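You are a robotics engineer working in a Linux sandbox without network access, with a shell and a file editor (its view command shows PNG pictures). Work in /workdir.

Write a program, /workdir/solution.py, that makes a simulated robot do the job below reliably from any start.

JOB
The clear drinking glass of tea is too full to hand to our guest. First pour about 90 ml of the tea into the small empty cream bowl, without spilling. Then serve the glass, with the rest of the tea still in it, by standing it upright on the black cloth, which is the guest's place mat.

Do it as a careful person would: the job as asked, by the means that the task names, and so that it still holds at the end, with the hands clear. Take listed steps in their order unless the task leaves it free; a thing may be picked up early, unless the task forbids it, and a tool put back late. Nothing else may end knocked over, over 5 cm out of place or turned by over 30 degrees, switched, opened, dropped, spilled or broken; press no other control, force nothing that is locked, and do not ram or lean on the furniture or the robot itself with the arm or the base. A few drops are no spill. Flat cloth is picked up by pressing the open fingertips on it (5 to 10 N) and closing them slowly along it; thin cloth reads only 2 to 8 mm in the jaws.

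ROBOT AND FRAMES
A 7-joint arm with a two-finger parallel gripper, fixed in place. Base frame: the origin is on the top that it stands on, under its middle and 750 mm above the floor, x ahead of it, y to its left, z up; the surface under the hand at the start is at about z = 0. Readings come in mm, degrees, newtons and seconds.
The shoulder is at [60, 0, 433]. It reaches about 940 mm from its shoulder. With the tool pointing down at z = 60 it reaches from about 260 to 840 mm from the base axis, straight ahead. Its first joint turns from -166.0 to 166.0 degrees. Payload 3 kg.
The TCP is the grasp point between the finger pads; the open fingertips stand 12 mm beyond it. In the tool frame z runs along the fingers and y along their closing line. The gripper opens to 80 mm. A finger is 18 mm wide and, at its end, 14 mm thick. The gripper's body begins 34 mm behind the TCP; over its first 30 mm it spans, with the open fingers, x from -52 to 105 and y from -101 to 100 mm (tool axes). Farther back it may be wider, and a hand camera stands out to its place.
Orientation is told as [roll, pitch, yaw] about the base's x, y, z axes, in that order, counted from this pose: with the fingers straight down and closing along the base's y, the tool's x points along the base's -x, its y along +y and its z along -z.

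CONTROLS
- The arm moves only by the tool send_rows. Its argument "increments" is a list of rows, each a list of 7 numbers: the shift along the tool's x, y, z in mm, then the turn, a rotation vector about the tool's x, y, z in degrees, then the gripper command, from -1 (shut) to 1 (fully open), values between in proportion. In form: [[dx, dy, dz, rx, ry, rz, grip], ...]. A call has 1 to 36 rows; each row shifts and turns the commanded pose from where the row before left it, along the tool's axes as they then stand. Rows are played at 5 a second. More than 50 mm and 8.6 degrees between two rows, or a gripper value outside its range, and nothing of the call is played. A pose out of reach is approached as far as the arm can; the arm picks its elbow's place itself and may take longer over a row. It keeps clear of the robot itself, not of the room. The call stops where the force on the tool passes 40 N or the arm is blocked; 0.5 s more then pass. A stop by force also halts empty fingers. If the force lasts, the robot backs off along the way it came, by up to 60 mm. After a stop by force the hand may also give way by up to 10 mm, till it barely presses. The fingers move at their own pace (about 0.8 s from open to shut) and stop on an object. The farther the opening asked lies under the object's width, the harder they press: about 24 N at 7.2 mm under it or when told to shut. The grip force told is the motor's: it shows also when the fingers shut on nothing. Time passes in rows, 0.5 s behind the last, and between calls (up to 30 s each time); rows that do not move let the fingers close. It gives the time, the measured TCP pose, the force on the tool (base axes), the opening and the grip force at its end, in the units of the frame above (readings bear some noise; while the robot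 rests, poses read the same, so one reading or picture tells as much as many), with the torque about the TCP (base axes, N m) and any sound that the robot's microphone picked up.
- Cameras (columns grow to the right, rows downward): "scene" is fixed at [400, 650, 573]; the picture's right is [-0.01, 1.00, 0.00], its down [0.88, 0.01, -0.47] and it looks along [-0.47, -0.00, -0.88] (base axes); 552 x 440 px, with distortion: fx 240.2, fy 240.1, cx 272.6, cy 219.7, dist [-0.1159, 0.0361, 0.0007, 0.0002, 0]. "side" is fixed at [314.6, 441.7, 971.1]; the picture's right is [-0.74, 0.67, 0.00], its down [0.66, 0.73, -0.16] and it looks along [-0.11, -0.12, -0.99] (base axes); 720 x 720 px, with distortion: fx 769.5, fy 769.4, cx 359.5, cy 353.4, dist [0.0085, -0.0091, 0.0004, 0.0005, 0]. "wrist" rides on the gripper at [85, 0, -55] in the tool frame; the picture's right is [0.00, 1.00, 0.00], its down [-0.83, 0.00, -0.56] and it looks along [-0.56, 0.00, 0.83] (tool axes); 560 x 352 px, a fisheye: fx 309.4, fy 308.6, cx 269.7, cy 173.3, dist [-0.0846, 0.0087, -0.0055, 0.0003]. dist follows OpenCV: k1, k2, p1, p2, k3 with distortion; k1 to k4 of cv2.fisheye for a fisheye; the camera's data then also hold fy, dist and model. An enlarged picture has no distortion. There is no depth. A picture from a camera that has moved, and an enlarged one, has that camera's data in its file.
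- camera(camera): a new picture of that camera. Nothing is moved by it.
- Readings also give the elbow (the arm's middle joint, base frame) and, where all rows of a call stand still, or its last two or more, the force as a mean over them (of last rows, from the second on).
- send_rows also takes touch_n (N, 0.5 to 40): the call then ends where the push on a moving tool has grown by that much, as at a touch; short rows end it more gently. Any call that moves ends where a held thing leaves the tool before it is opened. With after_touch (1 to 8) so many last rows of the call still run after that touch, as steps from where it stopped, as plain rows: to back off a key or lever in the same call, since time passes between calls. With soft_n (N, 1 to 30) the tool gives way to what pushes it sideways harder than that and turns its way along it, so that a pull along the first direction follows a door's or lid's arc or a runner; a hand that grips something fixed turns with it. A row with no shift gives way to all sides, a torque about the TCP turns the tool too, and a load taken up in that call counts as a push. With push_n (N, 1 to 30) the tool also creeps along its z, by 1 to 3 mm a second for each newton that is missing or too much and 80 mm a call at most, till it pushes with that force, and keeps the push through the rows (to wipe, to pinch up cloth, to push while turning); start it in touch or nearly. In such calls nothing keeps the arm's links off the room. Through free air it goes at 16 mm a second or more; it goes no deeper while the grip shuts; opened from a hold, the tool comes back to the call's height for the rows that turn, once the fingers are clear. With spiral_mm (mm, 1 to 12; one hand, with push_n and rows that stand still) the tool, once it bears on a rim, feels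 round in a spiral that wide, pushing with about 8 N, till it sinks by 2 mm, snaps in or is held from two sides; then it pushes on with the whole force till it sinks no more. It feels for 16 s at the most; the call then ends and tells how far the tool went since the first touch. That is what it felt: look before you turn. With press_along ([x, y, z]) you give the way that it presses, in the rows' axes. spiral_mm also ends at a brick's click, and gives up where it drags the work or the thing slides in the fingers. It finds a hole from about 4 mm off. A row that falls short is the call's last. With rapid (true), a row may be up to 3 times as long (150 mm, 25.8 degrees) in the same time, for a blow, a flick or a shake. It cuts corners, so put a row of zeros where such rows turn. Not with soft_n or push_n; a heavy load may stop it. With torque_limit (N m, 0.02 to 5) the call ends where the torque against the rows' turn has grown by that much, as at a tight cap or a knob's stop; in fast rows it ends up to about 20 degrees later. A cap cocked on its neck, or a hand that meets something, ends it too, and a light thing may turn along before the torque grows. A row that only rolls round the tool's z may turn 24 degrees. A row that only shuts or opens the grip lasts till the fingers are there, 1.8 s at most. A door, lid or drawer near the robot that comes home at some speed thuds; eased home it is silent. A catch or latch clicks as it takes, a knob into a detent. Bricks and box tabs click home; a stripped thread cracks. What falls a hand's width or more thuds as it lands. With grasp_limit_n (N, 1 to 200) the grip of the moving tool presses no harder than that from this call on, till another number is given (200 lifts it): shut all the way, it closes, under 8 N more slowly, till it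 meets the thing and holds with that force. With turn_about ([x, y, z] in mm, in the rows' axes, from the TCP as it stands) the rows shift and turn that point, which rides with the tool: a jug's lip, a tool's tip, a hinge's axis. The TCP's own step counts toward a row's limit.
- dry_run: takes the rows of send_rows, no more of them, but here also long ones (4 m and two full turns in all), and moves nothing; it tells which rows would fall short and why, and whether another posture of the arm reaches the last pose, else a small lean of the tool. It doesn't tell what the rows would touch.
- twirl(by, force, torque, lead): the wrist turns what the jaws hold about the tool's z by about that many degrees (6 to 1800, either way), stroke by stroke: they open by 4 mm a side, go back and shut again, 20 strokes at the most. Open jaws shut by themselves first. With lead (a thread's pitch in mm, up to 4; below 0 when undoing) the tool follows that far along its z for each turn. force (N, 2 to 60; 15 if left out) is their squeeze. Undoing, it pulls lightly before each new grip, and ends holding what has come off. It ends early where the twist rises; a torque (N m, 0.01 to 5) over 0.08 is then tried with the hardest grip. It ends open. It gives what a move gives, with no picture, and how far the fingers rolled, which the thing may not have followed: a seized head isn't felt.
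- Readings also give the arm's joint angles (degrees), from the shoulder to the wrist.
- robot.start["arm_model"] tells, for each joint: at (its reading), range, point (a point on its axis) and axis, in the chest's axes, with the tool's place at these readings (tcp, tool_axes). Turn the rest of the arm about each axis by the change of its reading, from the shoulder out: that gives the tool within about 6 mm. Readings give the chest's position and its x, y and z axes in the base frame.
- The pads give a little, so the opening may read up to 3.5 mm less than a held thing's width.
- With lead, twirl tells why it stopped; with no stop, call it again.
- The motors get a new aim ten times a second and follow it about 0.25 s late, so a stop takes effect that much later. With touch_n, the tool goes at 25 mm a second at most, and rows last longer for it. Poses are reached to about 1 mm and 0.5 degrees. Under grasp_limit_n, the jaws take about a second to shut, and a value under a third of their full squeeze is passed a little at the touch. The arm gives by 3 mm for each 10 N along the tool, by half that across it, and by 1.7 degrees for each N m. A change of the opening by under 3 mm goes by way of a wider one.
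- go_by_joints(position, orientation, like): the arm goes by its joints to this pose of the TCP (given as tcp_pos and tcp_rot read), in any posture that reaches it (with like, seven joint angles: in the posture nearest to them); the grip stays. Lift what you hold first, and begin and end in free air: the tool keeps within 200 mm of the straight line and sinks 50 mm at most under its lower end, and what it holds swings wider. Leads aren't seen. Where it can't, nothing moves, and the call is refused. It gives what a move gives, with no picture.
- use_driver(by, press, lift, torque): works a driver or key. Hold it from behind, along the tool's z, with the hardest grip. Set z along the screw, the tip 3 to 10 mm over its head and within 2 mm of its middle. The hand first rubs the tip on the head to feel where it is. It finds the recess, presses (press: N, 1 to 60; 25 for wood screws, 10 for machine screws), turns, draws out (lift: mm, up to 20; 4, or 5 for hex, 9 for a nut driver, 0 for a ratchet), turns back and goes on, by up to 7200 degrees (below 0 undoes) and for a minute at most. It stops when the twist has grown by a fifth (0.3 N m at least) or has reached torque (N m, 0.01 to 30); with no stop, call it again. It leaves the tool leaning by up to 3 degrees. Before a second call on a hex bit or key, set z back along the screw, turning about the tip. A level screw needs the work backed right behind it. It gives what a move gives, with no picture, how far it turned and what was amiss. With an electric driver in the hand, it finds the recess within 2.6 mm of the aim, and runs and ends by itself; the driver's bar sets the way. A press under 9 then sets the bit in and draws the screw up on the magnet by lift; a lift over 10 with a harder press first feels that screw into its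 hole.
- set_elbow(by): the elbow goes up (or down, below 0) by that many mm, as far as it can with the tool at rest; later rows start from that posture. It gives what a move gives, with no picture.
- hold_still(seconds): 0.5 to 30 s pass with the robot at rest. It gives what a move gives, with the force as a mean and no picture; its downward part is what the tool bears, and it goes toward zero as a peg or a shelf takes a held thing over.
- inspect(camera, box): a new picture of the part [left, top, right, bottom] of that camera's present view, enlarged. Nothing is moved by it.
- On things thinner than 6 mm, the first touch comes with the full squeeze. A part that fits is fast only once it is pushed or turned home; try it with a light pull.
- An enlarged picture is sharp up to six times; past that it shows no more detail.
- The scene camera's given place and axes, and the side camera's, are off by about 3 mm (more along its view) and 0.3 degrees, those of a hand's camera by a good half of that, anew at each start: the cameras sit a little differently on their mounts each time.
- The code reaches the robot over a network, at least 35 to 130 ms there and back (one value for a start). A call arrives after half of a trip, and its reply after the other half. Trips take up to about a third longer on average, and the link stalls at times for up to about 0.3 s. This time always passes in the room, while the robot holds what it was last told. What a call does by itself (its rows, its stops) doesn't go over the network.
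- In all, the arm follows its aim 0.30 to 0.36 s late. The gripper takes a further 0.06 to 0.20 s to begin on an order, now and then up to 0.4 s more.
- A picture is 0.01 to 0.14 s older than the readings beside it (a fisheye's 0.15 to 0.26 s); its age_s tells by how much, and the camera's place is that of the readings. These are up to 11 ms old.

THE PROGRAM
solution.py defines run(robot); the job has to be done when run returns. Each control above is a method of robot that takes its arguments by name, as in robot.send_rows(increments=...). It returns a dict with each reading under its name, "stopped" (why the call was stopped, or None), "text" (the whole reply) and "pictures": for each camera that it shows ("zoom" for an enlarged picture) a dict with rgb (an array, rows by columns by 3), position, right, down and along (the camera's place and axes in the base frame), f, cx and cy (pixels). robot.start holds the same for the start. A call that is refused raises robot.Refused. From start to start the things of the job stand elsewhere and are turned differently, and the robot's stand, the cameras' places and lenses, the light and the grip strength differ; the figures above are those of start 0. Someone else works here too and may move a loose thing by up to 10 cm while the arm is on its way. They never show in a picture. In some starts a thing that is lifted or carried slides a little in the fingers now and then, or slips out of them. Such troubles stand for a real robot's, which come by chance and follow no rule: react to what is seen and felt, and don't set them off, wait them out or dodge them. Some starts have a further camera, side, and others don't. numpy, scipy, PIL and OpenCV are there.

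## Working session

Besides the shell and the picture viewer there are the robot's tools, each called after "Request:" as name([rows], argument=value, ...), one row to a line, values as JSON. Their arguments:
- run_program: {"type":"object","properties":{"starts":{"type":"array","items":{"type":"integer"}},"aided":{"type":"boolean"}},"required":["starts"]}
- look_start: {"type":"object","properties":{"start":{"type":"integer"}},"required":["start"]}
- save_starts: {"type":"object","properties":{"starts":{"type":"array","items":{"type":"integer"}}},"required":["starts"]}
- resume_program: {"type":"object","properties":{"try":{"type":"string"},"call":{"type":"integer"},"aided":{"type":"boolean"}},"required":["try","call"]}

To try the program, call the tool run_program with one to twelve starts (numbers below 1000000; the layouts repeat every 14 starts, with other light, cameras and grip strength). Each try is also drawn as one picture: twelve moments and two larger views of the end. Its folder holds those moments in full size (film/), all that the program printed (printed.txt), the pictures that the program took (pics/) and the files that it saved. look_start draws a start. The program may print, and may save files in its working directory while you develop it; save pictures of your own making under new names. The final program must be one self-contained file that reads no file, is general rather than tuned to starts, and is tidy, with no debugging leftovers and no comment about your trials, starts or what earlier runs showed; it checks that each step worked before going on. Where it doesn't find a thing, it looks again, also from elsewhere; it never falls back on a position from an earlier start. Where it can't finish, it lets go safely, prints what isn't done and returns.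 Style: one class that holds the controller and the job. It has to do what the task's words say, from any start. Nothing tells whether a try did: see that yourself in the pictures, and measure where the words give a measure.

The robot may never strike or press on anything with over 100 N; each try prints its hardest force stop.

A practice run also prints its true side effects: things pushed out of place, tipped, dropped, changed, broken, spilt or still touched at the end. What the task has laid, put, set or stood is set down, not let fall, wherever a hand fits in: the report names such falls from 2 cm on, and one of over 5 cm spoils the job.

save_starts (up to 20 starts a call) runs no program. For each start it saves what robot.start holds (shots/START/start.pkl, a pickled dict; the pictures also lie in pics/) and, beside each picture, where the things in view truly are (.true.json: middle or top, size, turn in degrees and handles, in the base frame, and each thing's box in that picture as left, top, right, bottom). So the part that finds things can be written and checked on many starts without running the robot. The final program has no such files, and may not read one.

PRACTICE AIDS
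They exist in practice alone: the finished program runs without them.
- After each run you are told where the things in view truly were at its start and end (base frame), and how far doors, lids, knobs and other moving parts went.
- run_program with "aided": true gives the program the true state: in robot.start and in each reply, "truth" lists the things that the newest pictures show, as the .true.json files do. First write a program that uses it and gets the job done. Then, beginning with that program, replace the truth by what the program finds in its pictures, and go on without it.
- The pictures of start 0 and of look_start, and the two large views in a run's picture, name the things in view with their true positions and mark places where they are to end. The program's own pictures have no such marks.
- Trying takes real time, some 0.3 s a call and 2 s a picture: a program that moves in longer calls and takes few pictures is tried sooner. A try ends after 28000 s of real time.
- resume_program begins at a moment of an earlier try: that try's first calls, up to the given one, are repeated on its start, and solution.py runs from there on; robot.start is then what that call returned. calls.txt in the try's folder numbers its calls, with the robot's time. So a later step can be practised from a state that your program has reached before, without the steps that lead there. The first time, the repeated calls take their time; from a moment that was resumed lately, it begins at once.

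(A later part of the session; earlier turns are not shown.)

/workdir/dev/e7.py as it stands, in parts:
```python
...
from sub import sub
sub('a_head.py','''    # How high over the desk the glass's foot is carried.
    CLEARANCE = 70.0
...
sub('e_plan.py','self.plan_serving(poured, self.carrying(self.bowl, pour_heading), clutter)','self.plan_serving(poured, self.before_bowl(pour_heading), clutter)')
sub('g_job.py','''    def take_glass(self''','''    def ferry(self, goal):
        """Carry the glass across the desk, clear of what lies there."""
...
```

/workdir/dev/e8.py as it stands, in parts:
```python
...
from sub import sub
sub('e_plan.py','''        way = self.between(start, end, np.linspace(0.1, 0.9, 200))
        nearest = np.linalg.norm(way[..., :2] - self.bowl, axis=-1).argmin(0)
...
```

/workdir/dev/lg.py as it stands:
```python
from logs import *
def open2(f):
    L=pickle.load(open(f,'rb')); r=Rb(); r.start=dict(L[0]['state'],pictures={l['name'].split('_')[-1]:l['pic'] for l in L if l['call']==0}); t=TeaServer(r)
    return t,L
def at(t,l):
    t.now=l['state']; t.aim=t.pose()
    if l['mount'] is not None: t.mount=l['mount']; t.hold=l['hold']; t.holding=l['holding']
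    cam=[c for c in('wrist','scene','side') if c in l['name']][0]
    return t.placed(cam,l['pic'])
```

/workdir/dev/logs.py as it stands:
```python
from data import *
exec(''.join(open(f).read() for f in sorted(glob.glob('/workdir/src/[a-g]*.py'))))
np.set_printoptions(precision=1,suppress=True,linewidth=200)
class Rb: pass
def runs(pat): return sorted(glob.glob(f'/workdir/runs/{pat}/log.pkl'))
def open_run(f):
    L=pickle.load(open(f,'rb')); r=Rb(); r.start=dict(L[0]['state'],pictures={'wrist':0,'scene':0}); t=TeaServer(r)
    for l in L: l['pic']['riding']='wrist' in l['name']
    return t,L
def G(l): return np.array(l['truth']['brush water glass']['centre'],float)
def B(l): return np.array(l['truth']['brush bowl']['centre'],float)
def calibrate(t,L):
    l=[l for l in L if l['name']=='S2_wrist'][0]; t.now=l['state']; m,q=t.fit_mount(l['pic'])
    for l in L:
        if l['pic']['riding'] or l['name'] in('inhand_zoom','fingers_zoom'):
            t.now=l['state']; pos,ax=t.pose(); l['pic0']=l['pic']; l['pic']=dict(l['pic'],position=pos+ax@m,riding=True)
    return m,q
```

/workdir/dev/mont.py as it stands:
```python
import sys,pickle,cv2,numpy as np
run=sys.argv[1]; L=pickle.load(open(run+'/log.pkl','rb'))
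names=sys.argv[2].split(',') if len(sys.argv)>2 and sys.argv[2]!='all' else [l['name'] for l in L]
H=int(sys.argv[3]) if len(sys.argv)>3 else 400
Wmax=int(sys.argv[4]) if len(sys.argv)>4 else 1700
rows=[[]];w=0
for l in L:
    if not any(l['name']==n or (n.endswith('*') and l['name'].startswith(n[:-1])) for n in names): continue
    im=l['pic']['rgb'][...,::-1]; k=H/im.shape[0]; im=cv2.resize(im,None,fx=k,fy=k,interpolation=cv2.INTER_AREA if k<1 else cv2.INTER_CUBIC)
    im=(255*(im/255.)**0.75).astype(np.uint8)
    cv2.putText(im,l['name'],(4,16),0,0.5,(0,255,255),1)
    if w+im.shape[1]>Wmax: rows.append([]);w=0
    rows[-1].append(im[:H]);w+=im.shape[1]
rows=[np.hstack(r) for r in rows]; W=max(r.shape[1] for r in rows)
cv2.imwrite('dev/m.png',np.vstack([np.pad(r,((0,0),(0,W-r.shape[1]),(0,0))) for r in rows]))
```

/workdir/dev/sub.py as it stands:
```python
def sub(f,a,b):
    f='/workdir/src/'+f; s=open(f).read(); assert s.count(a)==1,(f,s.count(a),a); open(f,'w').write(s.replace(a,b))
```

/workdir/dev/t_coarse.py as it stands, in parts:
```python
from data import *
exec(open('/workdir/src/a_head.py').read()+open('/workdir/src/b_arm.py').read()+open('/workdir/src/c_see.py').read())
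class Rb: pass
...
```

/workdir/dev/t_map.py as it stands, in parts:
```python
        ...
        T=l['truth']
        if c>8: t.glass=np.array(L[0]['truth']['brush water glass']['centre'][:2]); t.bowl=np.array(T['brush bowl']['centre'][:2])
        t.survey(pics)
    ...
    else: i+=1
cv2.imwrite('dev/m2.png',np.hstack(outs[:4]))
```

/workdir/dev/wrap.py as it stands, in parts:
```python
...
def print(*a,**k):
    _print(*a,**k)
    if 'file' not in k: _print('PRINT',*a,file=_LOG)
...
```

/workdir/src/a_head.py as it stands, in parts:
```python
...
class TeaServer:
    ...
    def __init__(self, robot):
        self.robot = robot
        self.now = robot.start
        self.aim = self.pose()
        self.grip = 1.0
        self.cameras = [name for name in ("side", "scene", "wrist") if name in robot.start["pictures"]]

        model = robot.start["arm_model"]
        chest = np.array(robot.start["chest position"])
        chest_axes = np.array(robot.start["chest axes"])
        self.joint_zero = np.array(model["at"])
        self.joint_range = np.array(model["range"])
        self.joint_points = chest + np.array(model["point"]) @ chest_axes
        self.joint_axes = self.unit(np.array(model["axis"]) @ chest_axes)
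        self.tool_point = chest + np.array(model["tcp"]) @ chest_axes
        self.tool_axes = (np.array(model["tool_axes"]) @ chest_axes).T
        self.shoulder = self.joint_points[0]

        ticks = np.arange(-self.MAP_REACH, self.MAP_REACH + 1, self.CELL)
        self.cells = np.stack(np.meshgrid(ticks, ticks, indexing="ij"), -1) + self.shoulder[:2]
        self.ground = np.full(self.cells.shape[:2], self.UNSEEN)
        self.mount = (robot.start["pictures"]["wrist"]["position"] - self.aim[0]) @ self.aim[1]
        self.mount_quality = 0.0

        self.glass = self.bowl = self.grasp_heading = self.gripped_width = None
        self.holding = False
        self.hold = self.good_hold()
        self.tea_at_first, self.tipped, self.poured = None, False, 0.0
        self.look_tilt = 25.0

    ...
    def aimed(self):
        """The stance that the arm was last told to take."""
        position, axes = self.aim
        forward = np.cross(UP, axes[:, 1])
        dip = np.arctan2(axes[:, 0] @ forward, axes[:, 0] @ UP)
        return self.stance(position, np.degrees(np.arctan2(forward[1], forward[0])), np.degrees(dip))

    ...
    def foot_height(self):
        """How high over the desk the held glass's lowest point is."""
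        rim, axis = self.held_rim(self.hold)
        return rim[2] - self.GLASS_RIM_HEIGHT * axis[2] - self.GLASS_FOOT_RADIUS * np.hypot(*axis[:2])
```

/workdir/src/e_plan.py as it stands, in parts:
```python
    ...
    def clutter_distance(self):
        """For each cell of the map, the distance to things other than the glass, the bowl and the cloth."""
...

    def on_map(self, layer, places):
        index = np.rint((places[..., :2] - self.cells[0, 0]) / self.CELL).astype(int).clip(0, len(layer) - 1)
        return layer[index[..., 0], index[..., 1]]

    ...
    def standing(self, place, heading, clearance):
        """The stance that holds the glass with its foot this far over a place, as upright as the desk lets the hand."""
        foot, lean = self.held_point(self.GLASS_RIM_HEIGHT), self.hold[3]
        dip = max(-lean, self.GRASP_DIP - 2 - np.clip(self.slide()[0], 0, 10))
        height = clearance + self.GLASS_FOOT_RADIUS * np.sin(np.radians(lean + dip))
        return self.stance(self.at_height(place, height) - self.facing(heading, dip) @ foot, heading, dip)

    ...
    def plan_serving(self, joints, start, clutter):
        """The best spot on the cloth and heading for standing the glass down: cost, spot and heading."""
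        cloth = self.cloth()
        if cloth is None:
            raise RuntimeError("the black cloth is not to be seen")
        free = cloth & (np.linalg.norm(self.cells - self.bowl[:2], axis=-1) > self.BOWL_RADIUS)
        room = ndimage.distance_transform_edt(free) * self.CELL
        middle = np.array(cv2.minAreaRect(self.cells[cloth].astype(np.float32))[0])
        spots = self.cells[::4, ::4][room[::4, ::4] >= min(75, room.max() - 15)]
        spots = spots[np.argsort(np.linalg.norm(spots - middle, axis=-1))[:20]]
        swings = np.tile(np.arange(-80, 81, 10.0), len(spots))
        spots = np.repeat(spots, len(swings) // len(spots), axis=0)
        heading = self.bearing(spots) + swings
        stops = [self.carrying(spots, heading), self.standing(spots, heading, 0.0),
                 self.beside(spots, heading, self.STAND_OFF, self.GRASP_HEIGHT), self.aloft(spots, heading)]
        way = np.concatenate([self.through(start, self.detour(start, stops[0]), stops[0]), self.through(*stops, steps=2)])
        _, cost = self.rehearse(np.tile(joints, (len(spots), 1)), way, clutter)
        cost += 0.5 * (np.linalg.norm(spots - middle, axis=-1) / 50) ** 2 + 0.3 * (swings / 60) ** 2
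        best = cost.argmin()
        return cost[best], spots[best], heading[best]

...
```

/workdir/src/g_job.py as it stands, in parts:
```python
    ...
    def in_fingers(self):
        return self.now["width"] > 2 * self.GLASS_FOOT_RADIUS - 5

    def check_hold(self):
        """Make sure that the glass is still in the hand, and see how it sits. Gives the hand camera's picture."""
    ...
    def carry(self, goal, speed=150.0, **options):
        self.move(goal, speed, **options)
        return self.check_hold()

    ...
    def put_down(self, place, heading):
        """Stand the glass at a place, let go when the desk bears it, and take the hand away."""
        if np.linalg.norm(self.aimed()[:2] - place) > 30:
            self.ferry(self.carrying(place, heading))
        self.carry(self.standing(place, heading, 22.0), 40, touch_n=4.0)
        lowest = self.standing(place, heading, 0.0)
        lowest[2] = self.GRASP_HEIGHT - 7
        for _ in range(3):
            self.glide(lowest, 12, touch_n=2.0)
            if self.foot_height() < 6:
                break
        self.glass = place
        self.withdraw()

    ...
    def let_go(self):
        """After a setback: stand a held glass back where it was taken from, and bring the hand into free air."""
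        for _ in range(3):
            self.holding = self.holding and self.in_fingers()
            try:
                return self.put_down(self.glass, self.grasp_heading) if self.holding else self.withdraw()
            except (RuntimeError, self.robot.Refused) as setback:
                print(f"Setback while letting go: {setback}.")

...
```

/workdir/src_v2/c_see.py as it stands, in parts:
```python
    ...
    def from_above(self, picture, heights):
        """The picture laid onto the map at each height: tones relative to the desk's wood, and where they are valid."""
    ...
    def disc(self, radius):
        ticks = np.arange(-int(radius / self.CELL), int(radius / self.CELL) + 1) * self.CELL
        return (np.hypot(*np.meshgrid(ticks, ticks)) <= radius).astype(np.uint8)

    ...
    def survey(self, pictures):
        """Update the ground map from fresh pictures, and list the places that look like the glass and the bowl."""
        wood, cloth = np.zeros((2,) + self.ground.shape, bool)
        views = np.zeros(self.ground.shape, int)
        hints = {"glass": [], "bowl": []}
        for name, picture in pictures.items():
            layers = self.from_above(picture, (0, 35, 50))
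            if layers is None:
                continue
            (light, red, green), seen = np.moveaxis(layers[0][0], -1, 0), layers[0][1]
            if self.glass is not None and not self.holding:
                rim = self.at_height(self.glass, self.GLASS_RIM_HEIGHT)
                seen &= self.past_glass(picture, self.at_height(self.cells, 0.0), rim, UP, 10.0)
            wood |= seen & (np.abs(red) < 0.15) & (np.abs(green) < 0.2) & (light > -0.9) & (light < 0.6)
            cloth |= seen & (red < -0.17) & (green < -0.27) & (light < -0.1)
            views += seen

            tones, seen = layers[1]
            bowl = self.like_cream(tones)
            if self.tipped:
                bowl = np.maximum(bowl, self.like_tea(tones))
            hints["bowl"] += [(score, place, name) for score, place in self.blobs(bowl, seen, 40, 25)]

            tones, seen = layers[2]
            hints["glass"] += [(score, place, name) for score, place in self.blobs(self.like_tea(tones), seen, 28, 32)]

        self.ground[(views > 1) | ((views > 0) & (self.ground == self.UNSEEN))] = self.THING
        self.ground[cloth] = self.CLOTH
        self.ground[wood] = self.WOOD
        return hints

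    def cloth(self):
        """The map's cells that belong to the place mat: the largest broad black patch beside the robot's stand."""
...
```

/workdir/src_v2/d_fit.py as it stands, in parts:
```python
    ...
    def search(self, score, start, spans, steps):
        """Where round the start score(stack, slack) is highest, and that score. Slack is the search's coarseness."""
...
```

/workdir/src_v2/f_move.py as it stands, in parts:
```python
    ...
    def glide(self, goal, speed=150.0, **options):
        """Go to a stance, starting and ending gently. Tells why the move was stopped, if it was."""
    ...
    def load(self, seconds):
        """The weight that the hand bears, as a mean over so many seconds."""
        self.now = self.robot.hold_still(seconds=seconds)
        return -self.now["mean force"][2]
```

```bash
cd /workdir; cat > dev/t_cloth.py <<'E'
import sys; sys.path.insert(0,'dev')
from lg import *
import re
def surveys(t,L):
    groups={l['call']:l for l in L if l['call']>0 and 'zoom' not in l['name']}
    calls=sorted(groups); i=0
    while i<len(calls):
        c=calls[i]
        if 'wrist' not in groups[c]['name']:
            ls=[groups[c]]
            while 'wrist' not in ls[-1]['name']: ls.append(groups[c+len(ls)])
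            i+=len(ls); yield ls
        else: i+=1
def masks(t,s):
    d,th=load(s%14)
    def poly(P):
        m=np.zeros(t.ground.shape,np.uint8)
        cv2.fillPoly(m,[np.rint((P-t.cells[0,0])/t.CELL*16)[:,::-1].astype(np.int32)],1,shift=4); return m>0
    C=poly(np.array(th['work cloth']['corners'])[:,:2])
    p=th['pen case']; P=cv2.boxPoints(((p['centre'][0],p['centre'][1]),(p['size'][0]-30,p['size'][1]-30),p['yaw']))
    return C,poly(P)
if __name__=='__main__':
  for f in sum([runs(p+'*') for p in sys.argv[1:]],[]):
    s=int(re.search(r'start(\d+)',f).group(1)); t,L=open2(f)
    C,P=masks(t,s)
    if (C&P).sum()<20: continue
    Ci=(ndimage.distance_transform_edt(C&~P)*5>40)
    print(f.split('/')[-2],s%14)
    for ls in list(surveys(t,L))[:-1]:
        row=[]
        for l in ls:
            pic=at(t,l); lay=t.from_above(pic,(0,))
            if lay is None: continue
            tones,seen=lay[0]
            a=tones[Ci&seen]; b=tones[P&C&seen]
            if len(a)<50 or len(b)<20: row.append(l['name']+' -'); continue
            m=np.median(a[:,0]); cl=lambda x:(x[:,1]<-0.17)&(x[:,2]<-0.27)&(x[:,0]<-0.1)
            row.append(f"{l['name']} c{m:.2f} [{np.percentile(a[:,0],2)-m:.2f},{np.percentile(a[:,0],95)-m:.2f}] pen[{np.percentile(b[:,0],10)-m:.2f},{np.percentile(b[:,0],50)-m:.2f}] {cl(b).mean():.1f}")
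        print('   ',' | '.join(row))
E
python dev/t_cloth.py 017 016 2>&1 | cut -c1-220
```

```text
017_start144 4
    1__side c-0.70 [-0.16,0.09] pen[0.20,1.29] 0.1 | 2__scene c-0.85 [-0.16,0.09] pen[-0.20,1.32] 0.2 | 3__wrist -
    7__side c-0.67 [-0.09,0.07] pen[0.17,1.28] 0.1 | 8__scene c-0.78 [-0.09,0.07] pen[-0.19,1.31] 0.2 | 9__wrist c-0.60 [-0.10,0.08] pen[-0.12,1.18] 0.2
    48__side c-0.58 [-0.08,1.76] pen[0.10,1.21] 0.1 | 49__scene c-0.76 [-0.12,0.06] pen[-0.24,1.29] 0.2 | 50__wrist -
    55__side c-0.67 [-0.08,0.07] pen[0.18,1.29] 0.1 | 56__scene c-0.78 [-0.08,0.07] pen[-0.20,1.31] 0.2 | 57__wrist c-0.60 [-0.10,0.08] pen[-0.11,1.20] 0.2
    91__side c-0.74 [-0.75,0.06] pen[-0.12,1.22] 0.2 | 92__scene c-0.85 [-0.70,0.06] pen[-0.24,1.21] 0.3 | 93__wrist -
017_start150 10
    1__side c-0.61 [-0.45,0.11] pen[0.56,1.29] 0.1 | 2__scene c-0.84 [-0.49,0.12] pen[0.59,1.55] 0.1 | 3__wrist c-0.73 [-0.45,0.10] pen[0.70,1.24] 0.1
    7__side - | 8__scene c-0.79 [-0.08,0.07] pen[0.53,1.49] 0.1 | 9__wrist c-0.69 [-0.07,0.05] pen[0.48,1.22] 0.1
    29__side - | 30__scene c-0.79 [-0.11,0.07] pen[0.52,1.48] 0.1 | 31__wrist c-0.64 [-0.10,0.07] pen[0.95,1.44] 0.0
    35__side - | 36__scene c-0.79 [-0.08,0.07] pen[0.53,1.49] 0.1 | 37__wrist c-0.68 [-0.07,0.05] pen[0.50,1.20] 0.1
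    80__side c-0.67 [-0.12,0.10] pen[0.45,1.26] 0.1 | 81__scene c-0.83 [-0.11,0.10] pen[0.53,1.48] 0.1 | 82__wrist c-0.65 [-0.11,0.13] pen[-0.82,-0.10] 0.9
    108__side c-0.67 [-0.11,0.10] pen[0.45,1.25] 0.1 | 109__scene c-0.83 [-0.11,0.10] pen[0.53,1.48] 0.1 | 110__wrist c-0.67 [-0.11,0.13] pen[-0.86,-0.14] 0.9
    121__side c-0.68 [-0.11,0.10] pen[0.44,1.26] 0.1 | 122__scene c-0.83 [-0.11,0.10] pen[0.54,1.48] 0.1 | 123__wrist c-0.67 [-0.11,0.14] pen[-0.89,-0.17] 0.9
    134__side c-0.67 [-0.12,0.10] pen[0.45,1.26] 0.1 | 135__scene c-0.83 [-0.11,0.10] pen[0.53,1.48] 0.1 | 136__wrist c-0.66 [-0.11,0.13] pen[-0.83,-0.11] 0.9
    148__side - | 149__scene c-0.78 [-0.12,0.07] pen[0.52,1.48] 0.1 | 150__wrist c-0.63 [-0.09,0.07] pen[0.96,1.45] 0.0
    154__side - | 155__scene c-0.79 [-0.08,0.07] pen[0.53,1.49] 0.1 | 156__wrist c-0.67 [-0.08,0.05] pen[0.50,1.20] 0.1
    176__side - | 177__scene c-0.79 [-0.11,0.08] pen[0.52,1.48] 0.1 | 178__wrist c-0.62 [-0.09,0.07] pen[0.86,1.41] 0.0
    182__side - | 183__scene c-0.79 [-0.08,0.07] pen[0.53,1.49] 0.1 | 184__wrist c-0.68 [-0.08,0.05] pen[0.48,1.22] 0.1
    218__side c-0.70 [-0.09,0.08] pen[1.01,1.33] 0.0 | 219__scene c-0.81 [-0.12,0.10] pen[0.55,1.50] 0.1 | 220__wrist c-0.66 [-0.11,0.11] pen[-0.64,0.44] 0.7
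017_start154 0
    1__side c-0.64 [-0.45,0.11] pen[0.08,1.56] 0.1 | 2__scene c-0.76 [-0.45,0.08] pen[0.70,1.51] 0.1 | 3__wrist c-0.71 [-0.46,0.07] pen[0.80,1.25] 0.1
    7__side c-0.69 [-0.11,0.09] pen[0.02,1.50] 0.1 | 8__scene c-0.76 [-0.09,0.07] pen[0.65,1.46] 0.1 | 9__wrist c-0.68 [-0.07,0.05] pen[-0.17,1.20] 0.2
    43__side c-0.73 [-0.10,0.09] pen[0.01,1.53] 0.1 | 44__scene c-0.80 [-0.08,0.06] pen[0.64,1.48] 0.1 | 45__wrist c-0.66 [-0.11,0.09] pen[-0.74,-0.36] 1.0
Traceback (most recent call last):
  File "/workdir/dev/t_cloth.py", line 25, in <module>
    C,P=masks(t,s)
        ~~~~~^^^^^
  File "/workdir/dev/t_cloth.py", line 20, in masks
    p=th['pen case']; P=cv2.boxPoints(((p['centre'][0],p['centre'][1]),(p['size'][0]-30,p['size'][1]-30),p['yaw']))
      ~~^^^^^^^^^^^^
KeyError: 'pen case'
```

```bash
cd /workdir; cp -r src src_v3; cat dev/sub.py; python - <<'E'
import sys; sys.path.insert(0,'dev')
from sub import sub
sub('c_see.py','''        wood, cloth = np.zeros((2,) + self.ground.shape, bool)
''','''        wood, cloth, other = np.zeros((3,) + self.ground.shape, bool)
''')
sub('c_see.py','''            cloth |= seen & (red < -0.17) & (green < -0.27) & (light < -0.1)
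            views += seen
''','''            seen &= np.linalg.norm(self.cells - picture["position"][:2], axis=-1) < 1.7 * picture["position"][2]
            black = (red < -0.17) & (green < -0.27) & (light < -0.1)
            cloth |= seen & black
            other |= seen & ~black
            views += seen
''')
sub('c_see.py','''        self.ground[wood] = self.WOOD
''','''        self.ground[wood] = self.WOOD
        self.bare = np.where(views > 0, ~other, self.bare)
''')
sub('a_head.py','''        self.ground = np.full(self.cells.shape[:2], self.UNSEEN)
''','''        self.ground = np.full(self.cells.shape[:2], self.UNSEEN)
        self.bare = np.zeros(self.ground.shape, bool)
''')
E
cat > dev/t_cloth2.py <<'E'
import sys; sys.path.insert(0,'dev')
from t_cloth import *
outs=[]
for f in sum([runs(p+'*') for p in sys.argv[1:]],[]):
    s=int(re.search(r'start(\d+)',f).group(1)); t,L=open2(f)
    S=list(surveys(t,L))
    last=max(i for i,ls in enumerate(S) if ls[-1]['holding'])
    for ls in S[:last+1]:
        pics={l['name'].split('_')[-1]:at(t,l) for l in ls}
        T=ls[-1]['truth']
        if ls[0]['call']>12: t.glass=np.array(T['brush water glass']['centre'][:2]); t.bowl=np.array(T['brush bowl']['centre'][:2])
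        t.survey(pics)
    col=np.array([[0,0,0],[60,110,170],[90,90,90],[0,255,255]],np.uint8)[t.ground]
    cl=t.cloth(); col[cl]=(255,0,255); col[cl&t.bare]=(160,0,0)
    C=np.array(T['work cloth']['corners'])[:,:2]; m=C.mean(0)
    i0=np.rint((m-t.cells[0,0])/t.CELL).astype(int); n=52
    crop=cv2.resize(col[i0[0]-n:i0[0]+n,i0[1]-n:i0[1]+n],None,fx=2,fy=2,interpolation=cv2.INTER_NEAREST)
    def draw(C,c): cv2.polylines(crop,[((C-t.cells[i0[0]-n,i0[1]-n])/t.CELL*2+1)[:,::-1].astype(np.int32)],True,c,1)
    draw(C,(0,255,0)); p=load(s%14)[1].get('pen case')
    if p: draw(cv2.boxPoints(((p['centre'][0],p['centre'][1]),(p['size'][0]-15,p['size'][1]-15),p['yaw'])),(0,0,255))
    cv2.putText(crop,f'{s} L{s%14}',(4,16),0,0.5,(255,255,255),1); outs.append(crop)
while len(outs)%7: outs.append(outs[0]*0)
cv2.imwrite('dev/m2.png',np.vstack([np.hstack(outs[i:i+7]) for i in range(0,len(outs),7)]))
E
time python dev/t_cloth2.py 015 016 017
```

```text
def sub(f,a,b):
    f='/workdir/src/'+f; s=open(f).read(); assert s.count(a)==1,(f,s.count(a),a); open(f,'w').write(s.replace(a,b))
real	2m44.654s
user	2m37.372s
sys	0m10.927s
```

View /workdir/dev/m2.png

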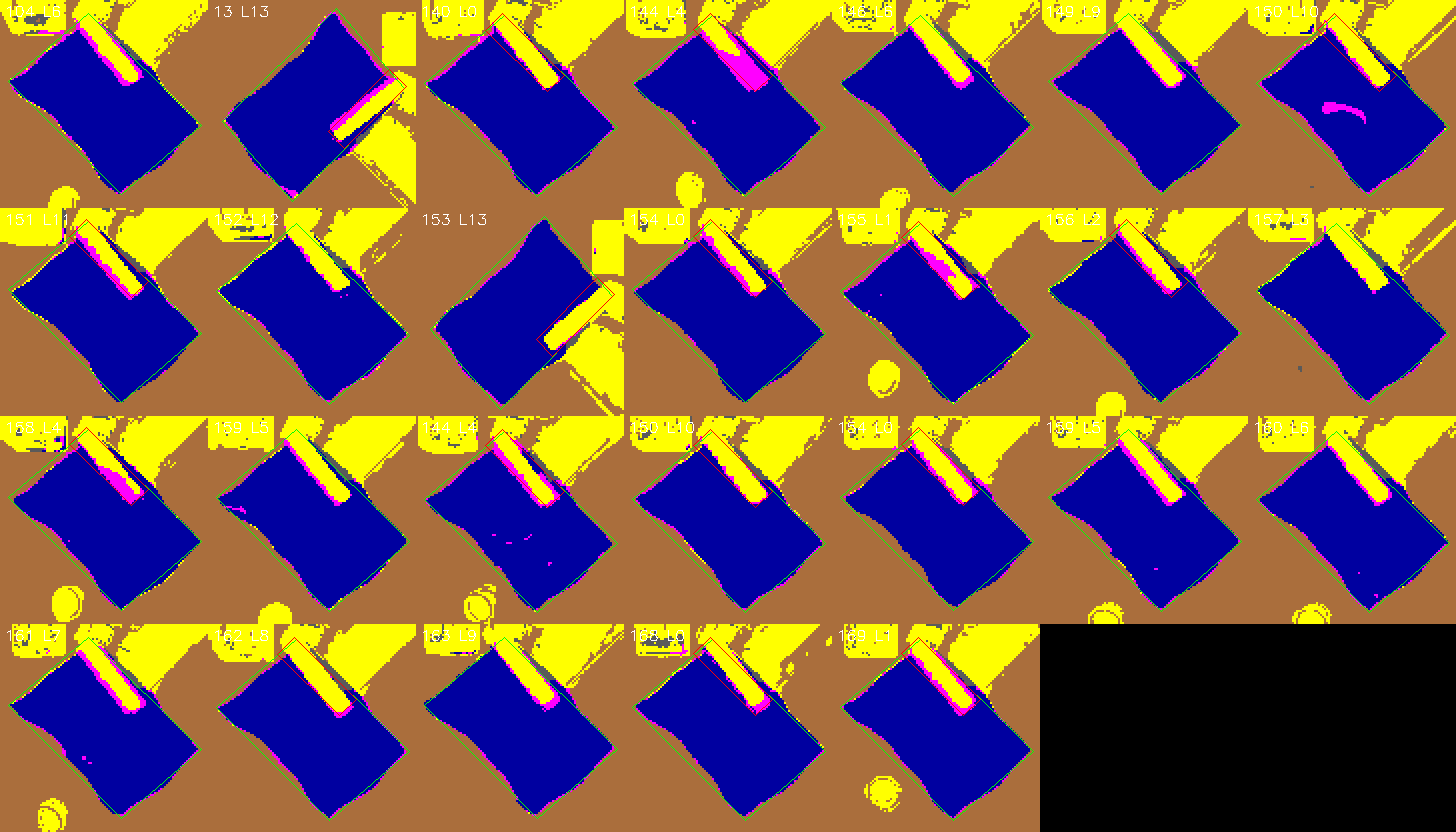

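```bash
cd /workdir; python - <<'E'
import sys; sys.path.insert(0,'dev')
from sub import sub
sub('c_see.py','''        """Update the ground map from fresh pictures, and list the places that look like the glass and the bowl."""
''','''        """Update the ground map from fresh pictures, and list the places that look like the glass and the bowl.

        The shaded side of a thing can pass for cloth, so cloth counts only in steep views, and as bare if they agree.
        """
''')
sub('e_plan.py','''        free = cloth & (np.linalg.norm(self.cells - self.bowl[:2], axis=-1) > self.BOWL_RADIUS)
        room = ndimage.distance_transform_edt(free) * self.CELL
''','''        free = cloth & (cv2.morphologyEx(self.bare.astype(np.uint8), cv2.MORPH_CLOSE, self.disc(15)) > 0)
        room = ndimage.distance_transform_edt(free & self.vacant()) * self.CELL
        if room.max() < self.GLASS_RADIUS:
            raise RuntimeError("the cloth has no room for the glass")
''')
sub('e_plan.py','''    def on_map(self, layer, places):
''','''    def vacant(self):
        """The map's cells that are clear of the bowl and of the places where the glass has met something."""
        places = np.array([self.bowl, *self.blocked])
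        return np.linalg.norm(self.cells[..., None, :] - places, axis=-1).min(-1) > self.BOWL_RADIUS

    def parking(self):
        """The place on the open desk that is nearest to where the glass was taken from."""
        room = np.minimum(self.clutter_distance(), ndimage.distance_transform_edt(self.vacant()) * self.CELL)
        places = self.cells[room >= min(self.GLASS_RADIUS + 25, room.max())]
        return places[np.linalg.norm(places - self.glass, axis=-1).argmin()]

    def on_map(self, layer, places):
''')
sub('a_head.py','''        self.holding = False
''','''        self.holding, self.blocked = False, []
''')
sub('g_job.py','''        self.carry(self.standing(place, heading, 22.0), 40, touch_n=4.0)
        lowest = self.standing(place, heading, 0.0)
        lowest[2] = self.GRASP_HEIGHT - 7
        for _ in range(3):
            self.glide(lowest, 12, touch_n=2.0)
            if self.foot_height() < 6:
                break
        self.glass = place
''','''        self.glide(self.standing(place, heading, 22.0), 40, touch_n=4.0)
        self.check_hold()
        lowest = self.standing(place, heading, 0.0)
        lowest[2] = self.GRASP_HEIGHT - 7
        for _ in range(3):
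            self.glide(lowest, 12, touch_n=2.0)
            if self.foot_height() < 6:
                break
        else:
            self.check_hold()
            if self.foot_height() > 12:
                self.blocked.append(place)
                self.carry(self.aimed() + [0, 0, 30, 0, 0], 40)
                raise RuntimeError("something is in the way of the glass as it comes down")
        self.glass = place
''')
sub('g_job.py','''            self.holding = self.holding and self.in_fingers()
            try:
''','''            self.holding = self.holding and self.in_fingers()
            if self.holding and any(np.array_equal(self.glass, place) for place in self.blocked):
                self.glass = self.parking()
            try:
''')
E
grep -n "bowl\|PRINT\|stopped" runs/017_start150/log.txt | grep -v MOVED | cut -c1-200 | head -70
```

```text
2:    #5 fit_bowl -> ([380.1, 471.6], 0.97)  err [2.1, -2.4]
3:    #5 look_for glass bowl -> {glass:[205.3, 748.1], bowl:[380.1, 471.6]} 
6:    #11 fit_bowl -> ([379.2, 473.6], 0.98)  err [1.2, -0.4]
7:    #11 look_for glass bowl -> {glass:[205.3, 748.1], bowl:[379.2, 473.6]} 
21:[24 151s] send_11 t48.3 stopped in row 11: the held thing left the tool; the command [208.6, 739.5, 116.8] q [89, 59, -18, 93, 147, 57, 29] F [-0.6, 0.3, 0.3] w 0.0 34.5 
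22:PRINT Setback: the hand was stopped in row 11: the held thing left the tool; the commanded pose is now the measured one.
28:    #33 fit_bowl -> ([380.0, 471.6], 0.94)  err [2.0, -2.4]
29:    #33 look_for glass bowl -> {glass:[204.9, 747.0], bowl:[380.0, 471.6]} 
32:    #39 fit_bowl -> ([379.9, 471.6], 0.96)  err [1.9, -2.4]
33:    #39 look_for glass bowl -> {glass:[205.5, 746.7], bowl:[379.9, 471.6]} 
44:[49 265s] send_7 t98.5 stopped in row 7: the force on the tool changed by as much a [208.5, 741.0, 47.3] q [74, 68, 0, 83, 141, 52, 18] F [0.2, -1.0, -0.3] w 79.8 0.0 
61:    #60 fit_bowl -> ([376.6, 475.9], 0.99)  err [-1.4, 1.9]
64:    #62 fit_bowl -> ([377.2, 477.4], 0.68)  err [-0.8, 3.4]
84:    #75 fit_bowl -> ([376.3, 476.3], 0.99)  err [-1.7, 2.3]
87:    #77 fit_bowl -> ([370.4, 474.7], 0.24)  err [-7.6, 0.7]
90:    #83 fit_bowl -> ([379.7, 471.7], 0.96)  err [1.7, -2.3]
91:    #83 look_for bowl -> {bowl:[379.7, 471.7]} 
98:    #88 fit_bowl -> ([376.6, 474.8], 0.99)  err [-1.4, 0.8]
101:    #90 fit_bowl -> ([377.0, 477.8], 0.60)  err [-1.0, 3.8]
121:    #103 fit_bowl -> ([377.1, 476.2], 0.99)  err [-0.9, 2.2]
124:    #105 fit_bowl -> ([368.2, 475.7], 0.33)  err [-9.8, 1.7]
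127:    #111 fit_bowl -> ([379.7, 471.7], 0.96)  err [1.7, -2.3]
128:    #111 look_for bowl -> {bowl:[379.7, 471.7]} 
135:    #116 fit_bowl -> ([376.9, 476.8], 0.99)  err [-1.1, 2.8]
138:    #118 fit_bowl -> ([378.4, 477.7], 0.27)  err [0.4, 3.7]
141:    #124 fit_bowl -> ([379.7, 471.7], 0.96)  err [1.7, -2.3]
142:    #124 look_for bowl -> {bowl:[379.7, 471.7]} 
149:    #129 fit_bowl -> ([376.6, 476.7], 0.99)  err [-1.4, 2.7]
152:    #131 fit_bowl -> ([368.3, 475.5], 0.24)  err [-9.7, 1.5]
155:    #137 fit_bowl -> ([379.7, 471.7], 0.96)  err [1.7, -2.3]
156:    #137 look_for bowl -> {bowl:[379.7, 471.7]} 
157:PRINT Setback: the bowl is no longer where it was seen.
163:[143 764s] send_18 t267.4 stopped in row 14: the force on the tool changed by as much  [208.3, 738.7, 47.2] q [73, 68, 0, 84, 142, 54, 17] F [0.7, -0.1, -3.2] w 73.4 42.8 
169:    #152 fit_bowl -> ([379.9, 471.6], 0.96)  err [1.9, -2.4]
170:    #152 look_for glass bowl -> {glass:[205.4, 744.9], bowl:[379.9, 471.6]} 
173:    #158 fit_bowl -> ([379.8, 471.6], 0.95)  err [1.8, -2.4]
174:    #158 look_for glass bowl -> {glass:[205.7, 744.9], bowl:[379.8, 471.6]} 
185:[168 856s] send_7 t317.1 stopped in row 7: the force on the tool changed by as much a [207.9, 739.1, 47.6] q [74, 68, 0, 83, 141, 52, 18] F [0.6, -0.1, 0.2] w 80.0 0.1 
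188:[171 873s] send_11 t323.1 stopped in row 11: the held thing left the tool; the command [209.3, 735.3, 117.9] q [72, 57, 2, 92, 140, 49, 19] F [-0.2, 0.1, 0.5] w 0.0 32.8 
189:PRINT Setback: the hand was stopped in row 11: the held thing left the tool; the commanded pose is now the measured one.
195:    #180 fit_bowl -> ([379.9, 471.6], 0.95)  err [1.9, -2.4]
196:    #180 look_for glass bowl -> {glass:[199.1, 737.9], bowl:[379.9, 471.6]} 
199:    #186 fit_bowl -> ([379.8, 471.6], 0.95)  err [1.8, -2.4]
200:    #186 look_for glass bowl -> {glass:[199.5, 737.5], bowl:[379.8, 471.6]} 
228:    #207 fit_bowl -> ([377.5, 474.6], 1.00)  err [-0.5, 0.6]
231:    #209 fit_bowl -> ([377.4, 475.8], 1.00)  err [-0.6, 1.8]
251:[226 1149s] send_18 t444.2 stopped in row 14: the force on the tool changed by as much  [47.6, 491.7, 47.9] q [94, 53, -17, 131, 130, 88, 6] F [-0.5, 0.7, -3.4] w 74.9 43.6 
259:PRINT Done: about 88 ml are in the bowl, and the glass stands on the cloth.
```

```bash
cd /workdir; python dev/mont.py runs/017_start150 '60__wrist,62__wrist,75__wrist,77__wrist,90__wrist,105__wrist,118__wrist,207__wrist,209__wrist' 330 1600; sed -n 55,125p runs/017_start150/log.txt | grep -v MOVED | cut -c1-170
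```

```text
    #55 plan_pour -> (0.25, 110.86, [43.2, 46.3, -21.8, 123.5, 96.7, 89.5, 14.1]) 
[56 319s] send_19 t123.0  [491.3, 512.9, 116.7] q [50, 56, -16, 98, 109, 78, 30] F [1.1, -0.7, -5.0] w 73.8 44.7 
[57 328s] send_10 t125.7  [429.5, 335.4, 117.4] q [44, 46, -23, 124, 98, 90, 14] F [0.6, -0.6, -4.5] w 73.8 44.4 
    #58 fit_hold -> ([46.2, 0.1, 5.1, -7.5], 0.69)  err [0.7, 0.1, 0.7] tilt 7.1 true 9
[59 342s] send_5 t128.9  [425.6, 344.9, 130.7] q [56, 37, -27, 129, 96, 71, 21] F [0.5, -0.2, -4.7] w 73.8 44.6 
    #60 fit_hold -> ([46.7, 0.1, 7.0, -5.4], 0.85)  err [1.5, 0.6, 1.2] tilt 27.0 true 27
    #60 fit_bowl -> ([376.6, 475.9], 0.99)  err [-1.4, 1.9]
[61 365s] send_6 t132.3  [411.2, 379.4, 114.1] q [56, 40, -24, 127, 100, 70, 21] F [0.0, 0.3, -3.8] w 73.8 44.6 
    #62 fit_hold -> ([46.8, 0.2, 7.1, -5.4], 0.85)  err [1.2, 0.1, 1.4] tilt 25.3 true 25
    #62 fit_bowl -> ([377.2, 477.4], 0.68)  err [-0.8, 3.4]
[63 385s] send_6 t135.5  [403.2, 399.9, 114.0] q [58, 40, -22, 126, 102, 68, 22] F [0.0, -0.3, -4.8] w 73.8 44.3 
    #64 fit_hold -> ([46.5, 0.2, 6.8, -2.3], 0.73)  err [0.9, 0.3, -0.9] tilt 28.4 true 25
    #64 brim_tilt -> 56.96 
[65 414s] send_12 t139.5  [403.0, 401.3, 105.2] q [58, 42, -22, 125, 103, 69, 21] F [-0.2, -0.1, -4.3] w 73.8 43.9 
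[66 418s] send_5 t141.2  [422.3, 350.4, 128.7] q [53, 38, -25, 128, 97, 75, 19] F [-1.0, 0.7, -3.8] w 73.8 44.3 
[67 420s] send_4 t142.7  [423.0, 347.5, 120.8] q [44, 47, -22, 124, 99, 92, 14] F [0.9, -0.1, -3.8] w 73.8 44.1 
    #68 fit_hold -> ([46.2, 0.1, 5.1, -7.3], 0.72)  err [0.6, 0.5, 0.6] tilt 4.8 true 6
[69 439s] hold_ t154.2  [423.1, 347.7, 121.1] q [44, 47, -22, 124, 99, 92, 14] F [0.05, 0.09, -3.8] w 73.8 44.3 
    #69 load -> 3.80  ml 119.3
    #70 fit_hold -> ([46.2, 0.0, 5.1, -7.3], 0.74)  err [0.9, 0.6, 0.6] tilt 4.8 true 6
    #70 fit_level -> (45.24, 0.73)  ml 124.2
    #70 gauge -> 124.20 
    #70 brim_tilt -> 52.96 
    #70 plan_pour -> (0.25, 111.37, [43.8, 47.5, -22.1, 122.6, 97.6, 92.5, 13.9]) 
[71 449s] send_2 t157.3  [423.8, 347.2, 121.6] q [44, 47, -22, 124, 99, 92, 14] F [0.8, -0.1, -3.9] w 73.8 44.3 
[72 451s] send_2 t158.4  [427.0, 343.0, 119.7] q [44, 47, -22, 123, 98, 92, 14] F [-0.2, -0.9, -4.5] w 73.8 43.8 
    #73 fit_hold -> ([46.3, 0.3, 7.1, -5.8], 0.71)  err [0.6, 0.8, 1.8] tilt 6.3 true 6
[74 462s] send_5 t161.3  [424.2, 348.7, 130.7] q [56, 38, -27, 129, 96, 73, 21] F [0.4, 0.2, -4.2] w 73.8 44.6 
    #75 fit_hold -> ([46.7, 0.2, 7.2, -5.1], 0.86)  err [1.8, 0.2, 1.1] tilt 25.6 true 25
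    #75 fit_bowl -> ([376.3, 476.3], 0.99)  err [-1.7, 2.3]
[76 471s] send_5 t164.6  [412.1, 380.7, 114.0] q [56, 40, -24, 126, 100, 71, 20] F [0.1, 0.6, -4.1] w 73.8 44.0 
    #77 fit_hold -> ([46.6, 0.3, 7.2, -5.2], 0.83)  err [1.2, 0.2, 1.5] tilt 24.9 true 24
    #77 fit_bowl -> ([370.4, 474.7], 0.24)  err [-7.6, 0.7]
[78 481s] send_5 t167.6  [425.6, 344.0, 120.2] q [44, 47, -22, 123, 98, 93, 14] F [0.0, 0.3, -3.7] w 73.8 44.4 
    #79 fit_hold -> ([46.3, 0.1, 5.3, -6.8], 0.72)  err [1.2, 0.3, 0.8] tilt 5.1 true 6
    #83 fit_bowl -> ([379.7, 471.7], 0.96)  err [1.7, -2.3]
    #83 look_for bowl -> {bowl:[379.7, 471.7]} 
    #83 plan_pour -> (0.25, 110.88, [43.9, 47.6, -22.7, 122.9, 97.9, 92.9, 13.8]) 
[84 503s] send_2 t172.3  [425.5, 344.1, 120.0] q [44, 47, -22, 123, 98, 92, 14] F [0.4, -0.4, -2.9] w 73.8 44.4 
[85 505s] send_2 t173.4  [428.0, 338.8, 119.7] q [44, 47, -23, 124, 98, 93, 14] F [0.2, 0.1, -3.3] w 73.8 44.4 
    #86 fit_hold -> ([46.5, 0.3, 7.2, -5.7], 0.74)  err [0.8, -0.1, 2.0] tilt 6.4 true 6
[87 514s] send_5 t176.1  [426.0, 344.2, 130.5] q [54, 37, -26, 129, 96, 72, 20] F [0.2, -0.8, -4.0] w 73.8 44.7 
    #88 fit_hold -> ([46.6, 0.1, 7.0, -5.2], 0.87)  err [1.3, -0.1, 0.8] tilt 25.6 true 25
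    #88 fit_bowl -> ([376.6, 474.8], 0.99)  err [-1.4, 0.8]
[89 522s] send_6 t179.1  [411.4, 379.1, 114.7] q [57, 40, -24, 127, 101, 70, 20] F [-0.4, 0.3, -4.1] w 73.8 44.4 
    #90 fit_hold -> ([46.8, 0.1, 7.1, -5.3], 0.88)  err [1.5, 0.2, 0.6] tilt 25.5 true 25
    #90 fit_bowl -> ([377.0, 477.8], 0.60)  err [-1.0, 3.8]
[91 530s] send_6 t182.0  [403.7, 398.9, 114.4] q [58, 40, -23, 126, 102, 69, 22] F [0.4, -0.1, -3.1] w 73.8 44.1 
    #92 fit_hold -> ([46.6, 0.3, 7.1, -5.4], 0.77)  err [1.0, 0.5, 0.6] tilt 25.1 true 25
    #92 brim_tilt -> 56.96 
[93 553s] send_12 t186.2  [403.6, 399.2, 114.7] q [58, 40, -22, 126, 102, 69, 21] F [0.8, 0.0, -3.0] w 73.6 43.5 
[94 557s] send_5 t187.9  [422.6, 348.1, 130.0] q [55, 38, -27, 129, 97, 73, 20] F [-1.2, -0.2, -3.0] w 73.6 44.2 
[95 560s] send_5 t189.6  [425.1, 342.5, 120.5] q [44, 47, -22, 124, 98, 92, 14] F [0.2, 2.0, -3.2] w 73.6 43.5 
    #96 fit_hold -> ([47.7, 0.3, 3.7, -11.0], 0.85)  err [1.1, 0.5, 1.3] tilt 1.1 true 1
[97 581s] hold_ t201.1  [425.1, 342.5, 120.6] q [44, 47, -22, 124, 98, 92, 14] F [-0.05, -0.05, -3.78] w 73.6 43.2 
    #97 load -> 3.78  ml 117.2
    #98 fit_hold -> ([47.8, 0.4, 3.7, -11.0], 0.84)  err [1.2, 0.5, 1.3] tilt 1.2 true 1
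    #98 fit_level -> (42.54, 0.75)  ml 114.3
    #98 gauge -> 114.25 
    #98 brim_tilt -> 54.78 
    #98 plan_pour -> (0.25, 111.32, [42.8, 48.0, -21.8, 122.4, 97.0, 92.6, 13.4]) 
[99 590s] send_2 t204.0  [425.4, 342.4, 119.9] q [44, 47, -22, 124, 98, 92, 14] F [-0.4, 0.2, -3.4] w 73.6 43.5 
[100 592s] send_2 t205.2  [428.6, 337.5, 115.2] q [43, 48, -22, 123, 97, 92, 13] F [0.4, -0.3, -3.3] w 73.6 43.7 
    #101 fit_hold -> ([47.7, 0.2, 3.8, -11.0], 0.84)  err [0.8, 0.7, 1.2] tilt 1.2 true 1
[102 601s] send_6 t208.2  [424.4, 347.0, 129.6] q [58, 36, -27, 130, 95, 66, 23] F [0.3, 0.8, -4.0] w 73.4 42.6 
    #103 fit_hold -> ([49.8, 0.3, 8.4, -6.7], 0.79)  err [1.4, 0.5, 1.9] tilt 29.5 true 29
    #103 fit_bowl -> ([377.1, 476.2], 0.99)  err [-0.9, 2.2]
[104 609s] send_5 t211.3  [413.8, 377.2, 113.1] q [58, 40, -25, 127, 100, 70, 21] F [-0.1, -0.2, -4.3] w 73.4 42.6 
    #105 fit_hold -> ([50.0, 0.1, 8.1, -5.9], 0.80)  err [1.5, 0.3, 0.3] tilt 26.1 true 25
    #105 fit_bowl -> ([368.2, 475.7], 0.33)  err [-9.8, 1.7]
[106 617s] send_5 t214.2  [427.6, 342.8, 116.4] q [43, 48, -22, 123, 98, 92, 14] F [0.0, 0.1, -3.4] w 73.4 42.4 
```

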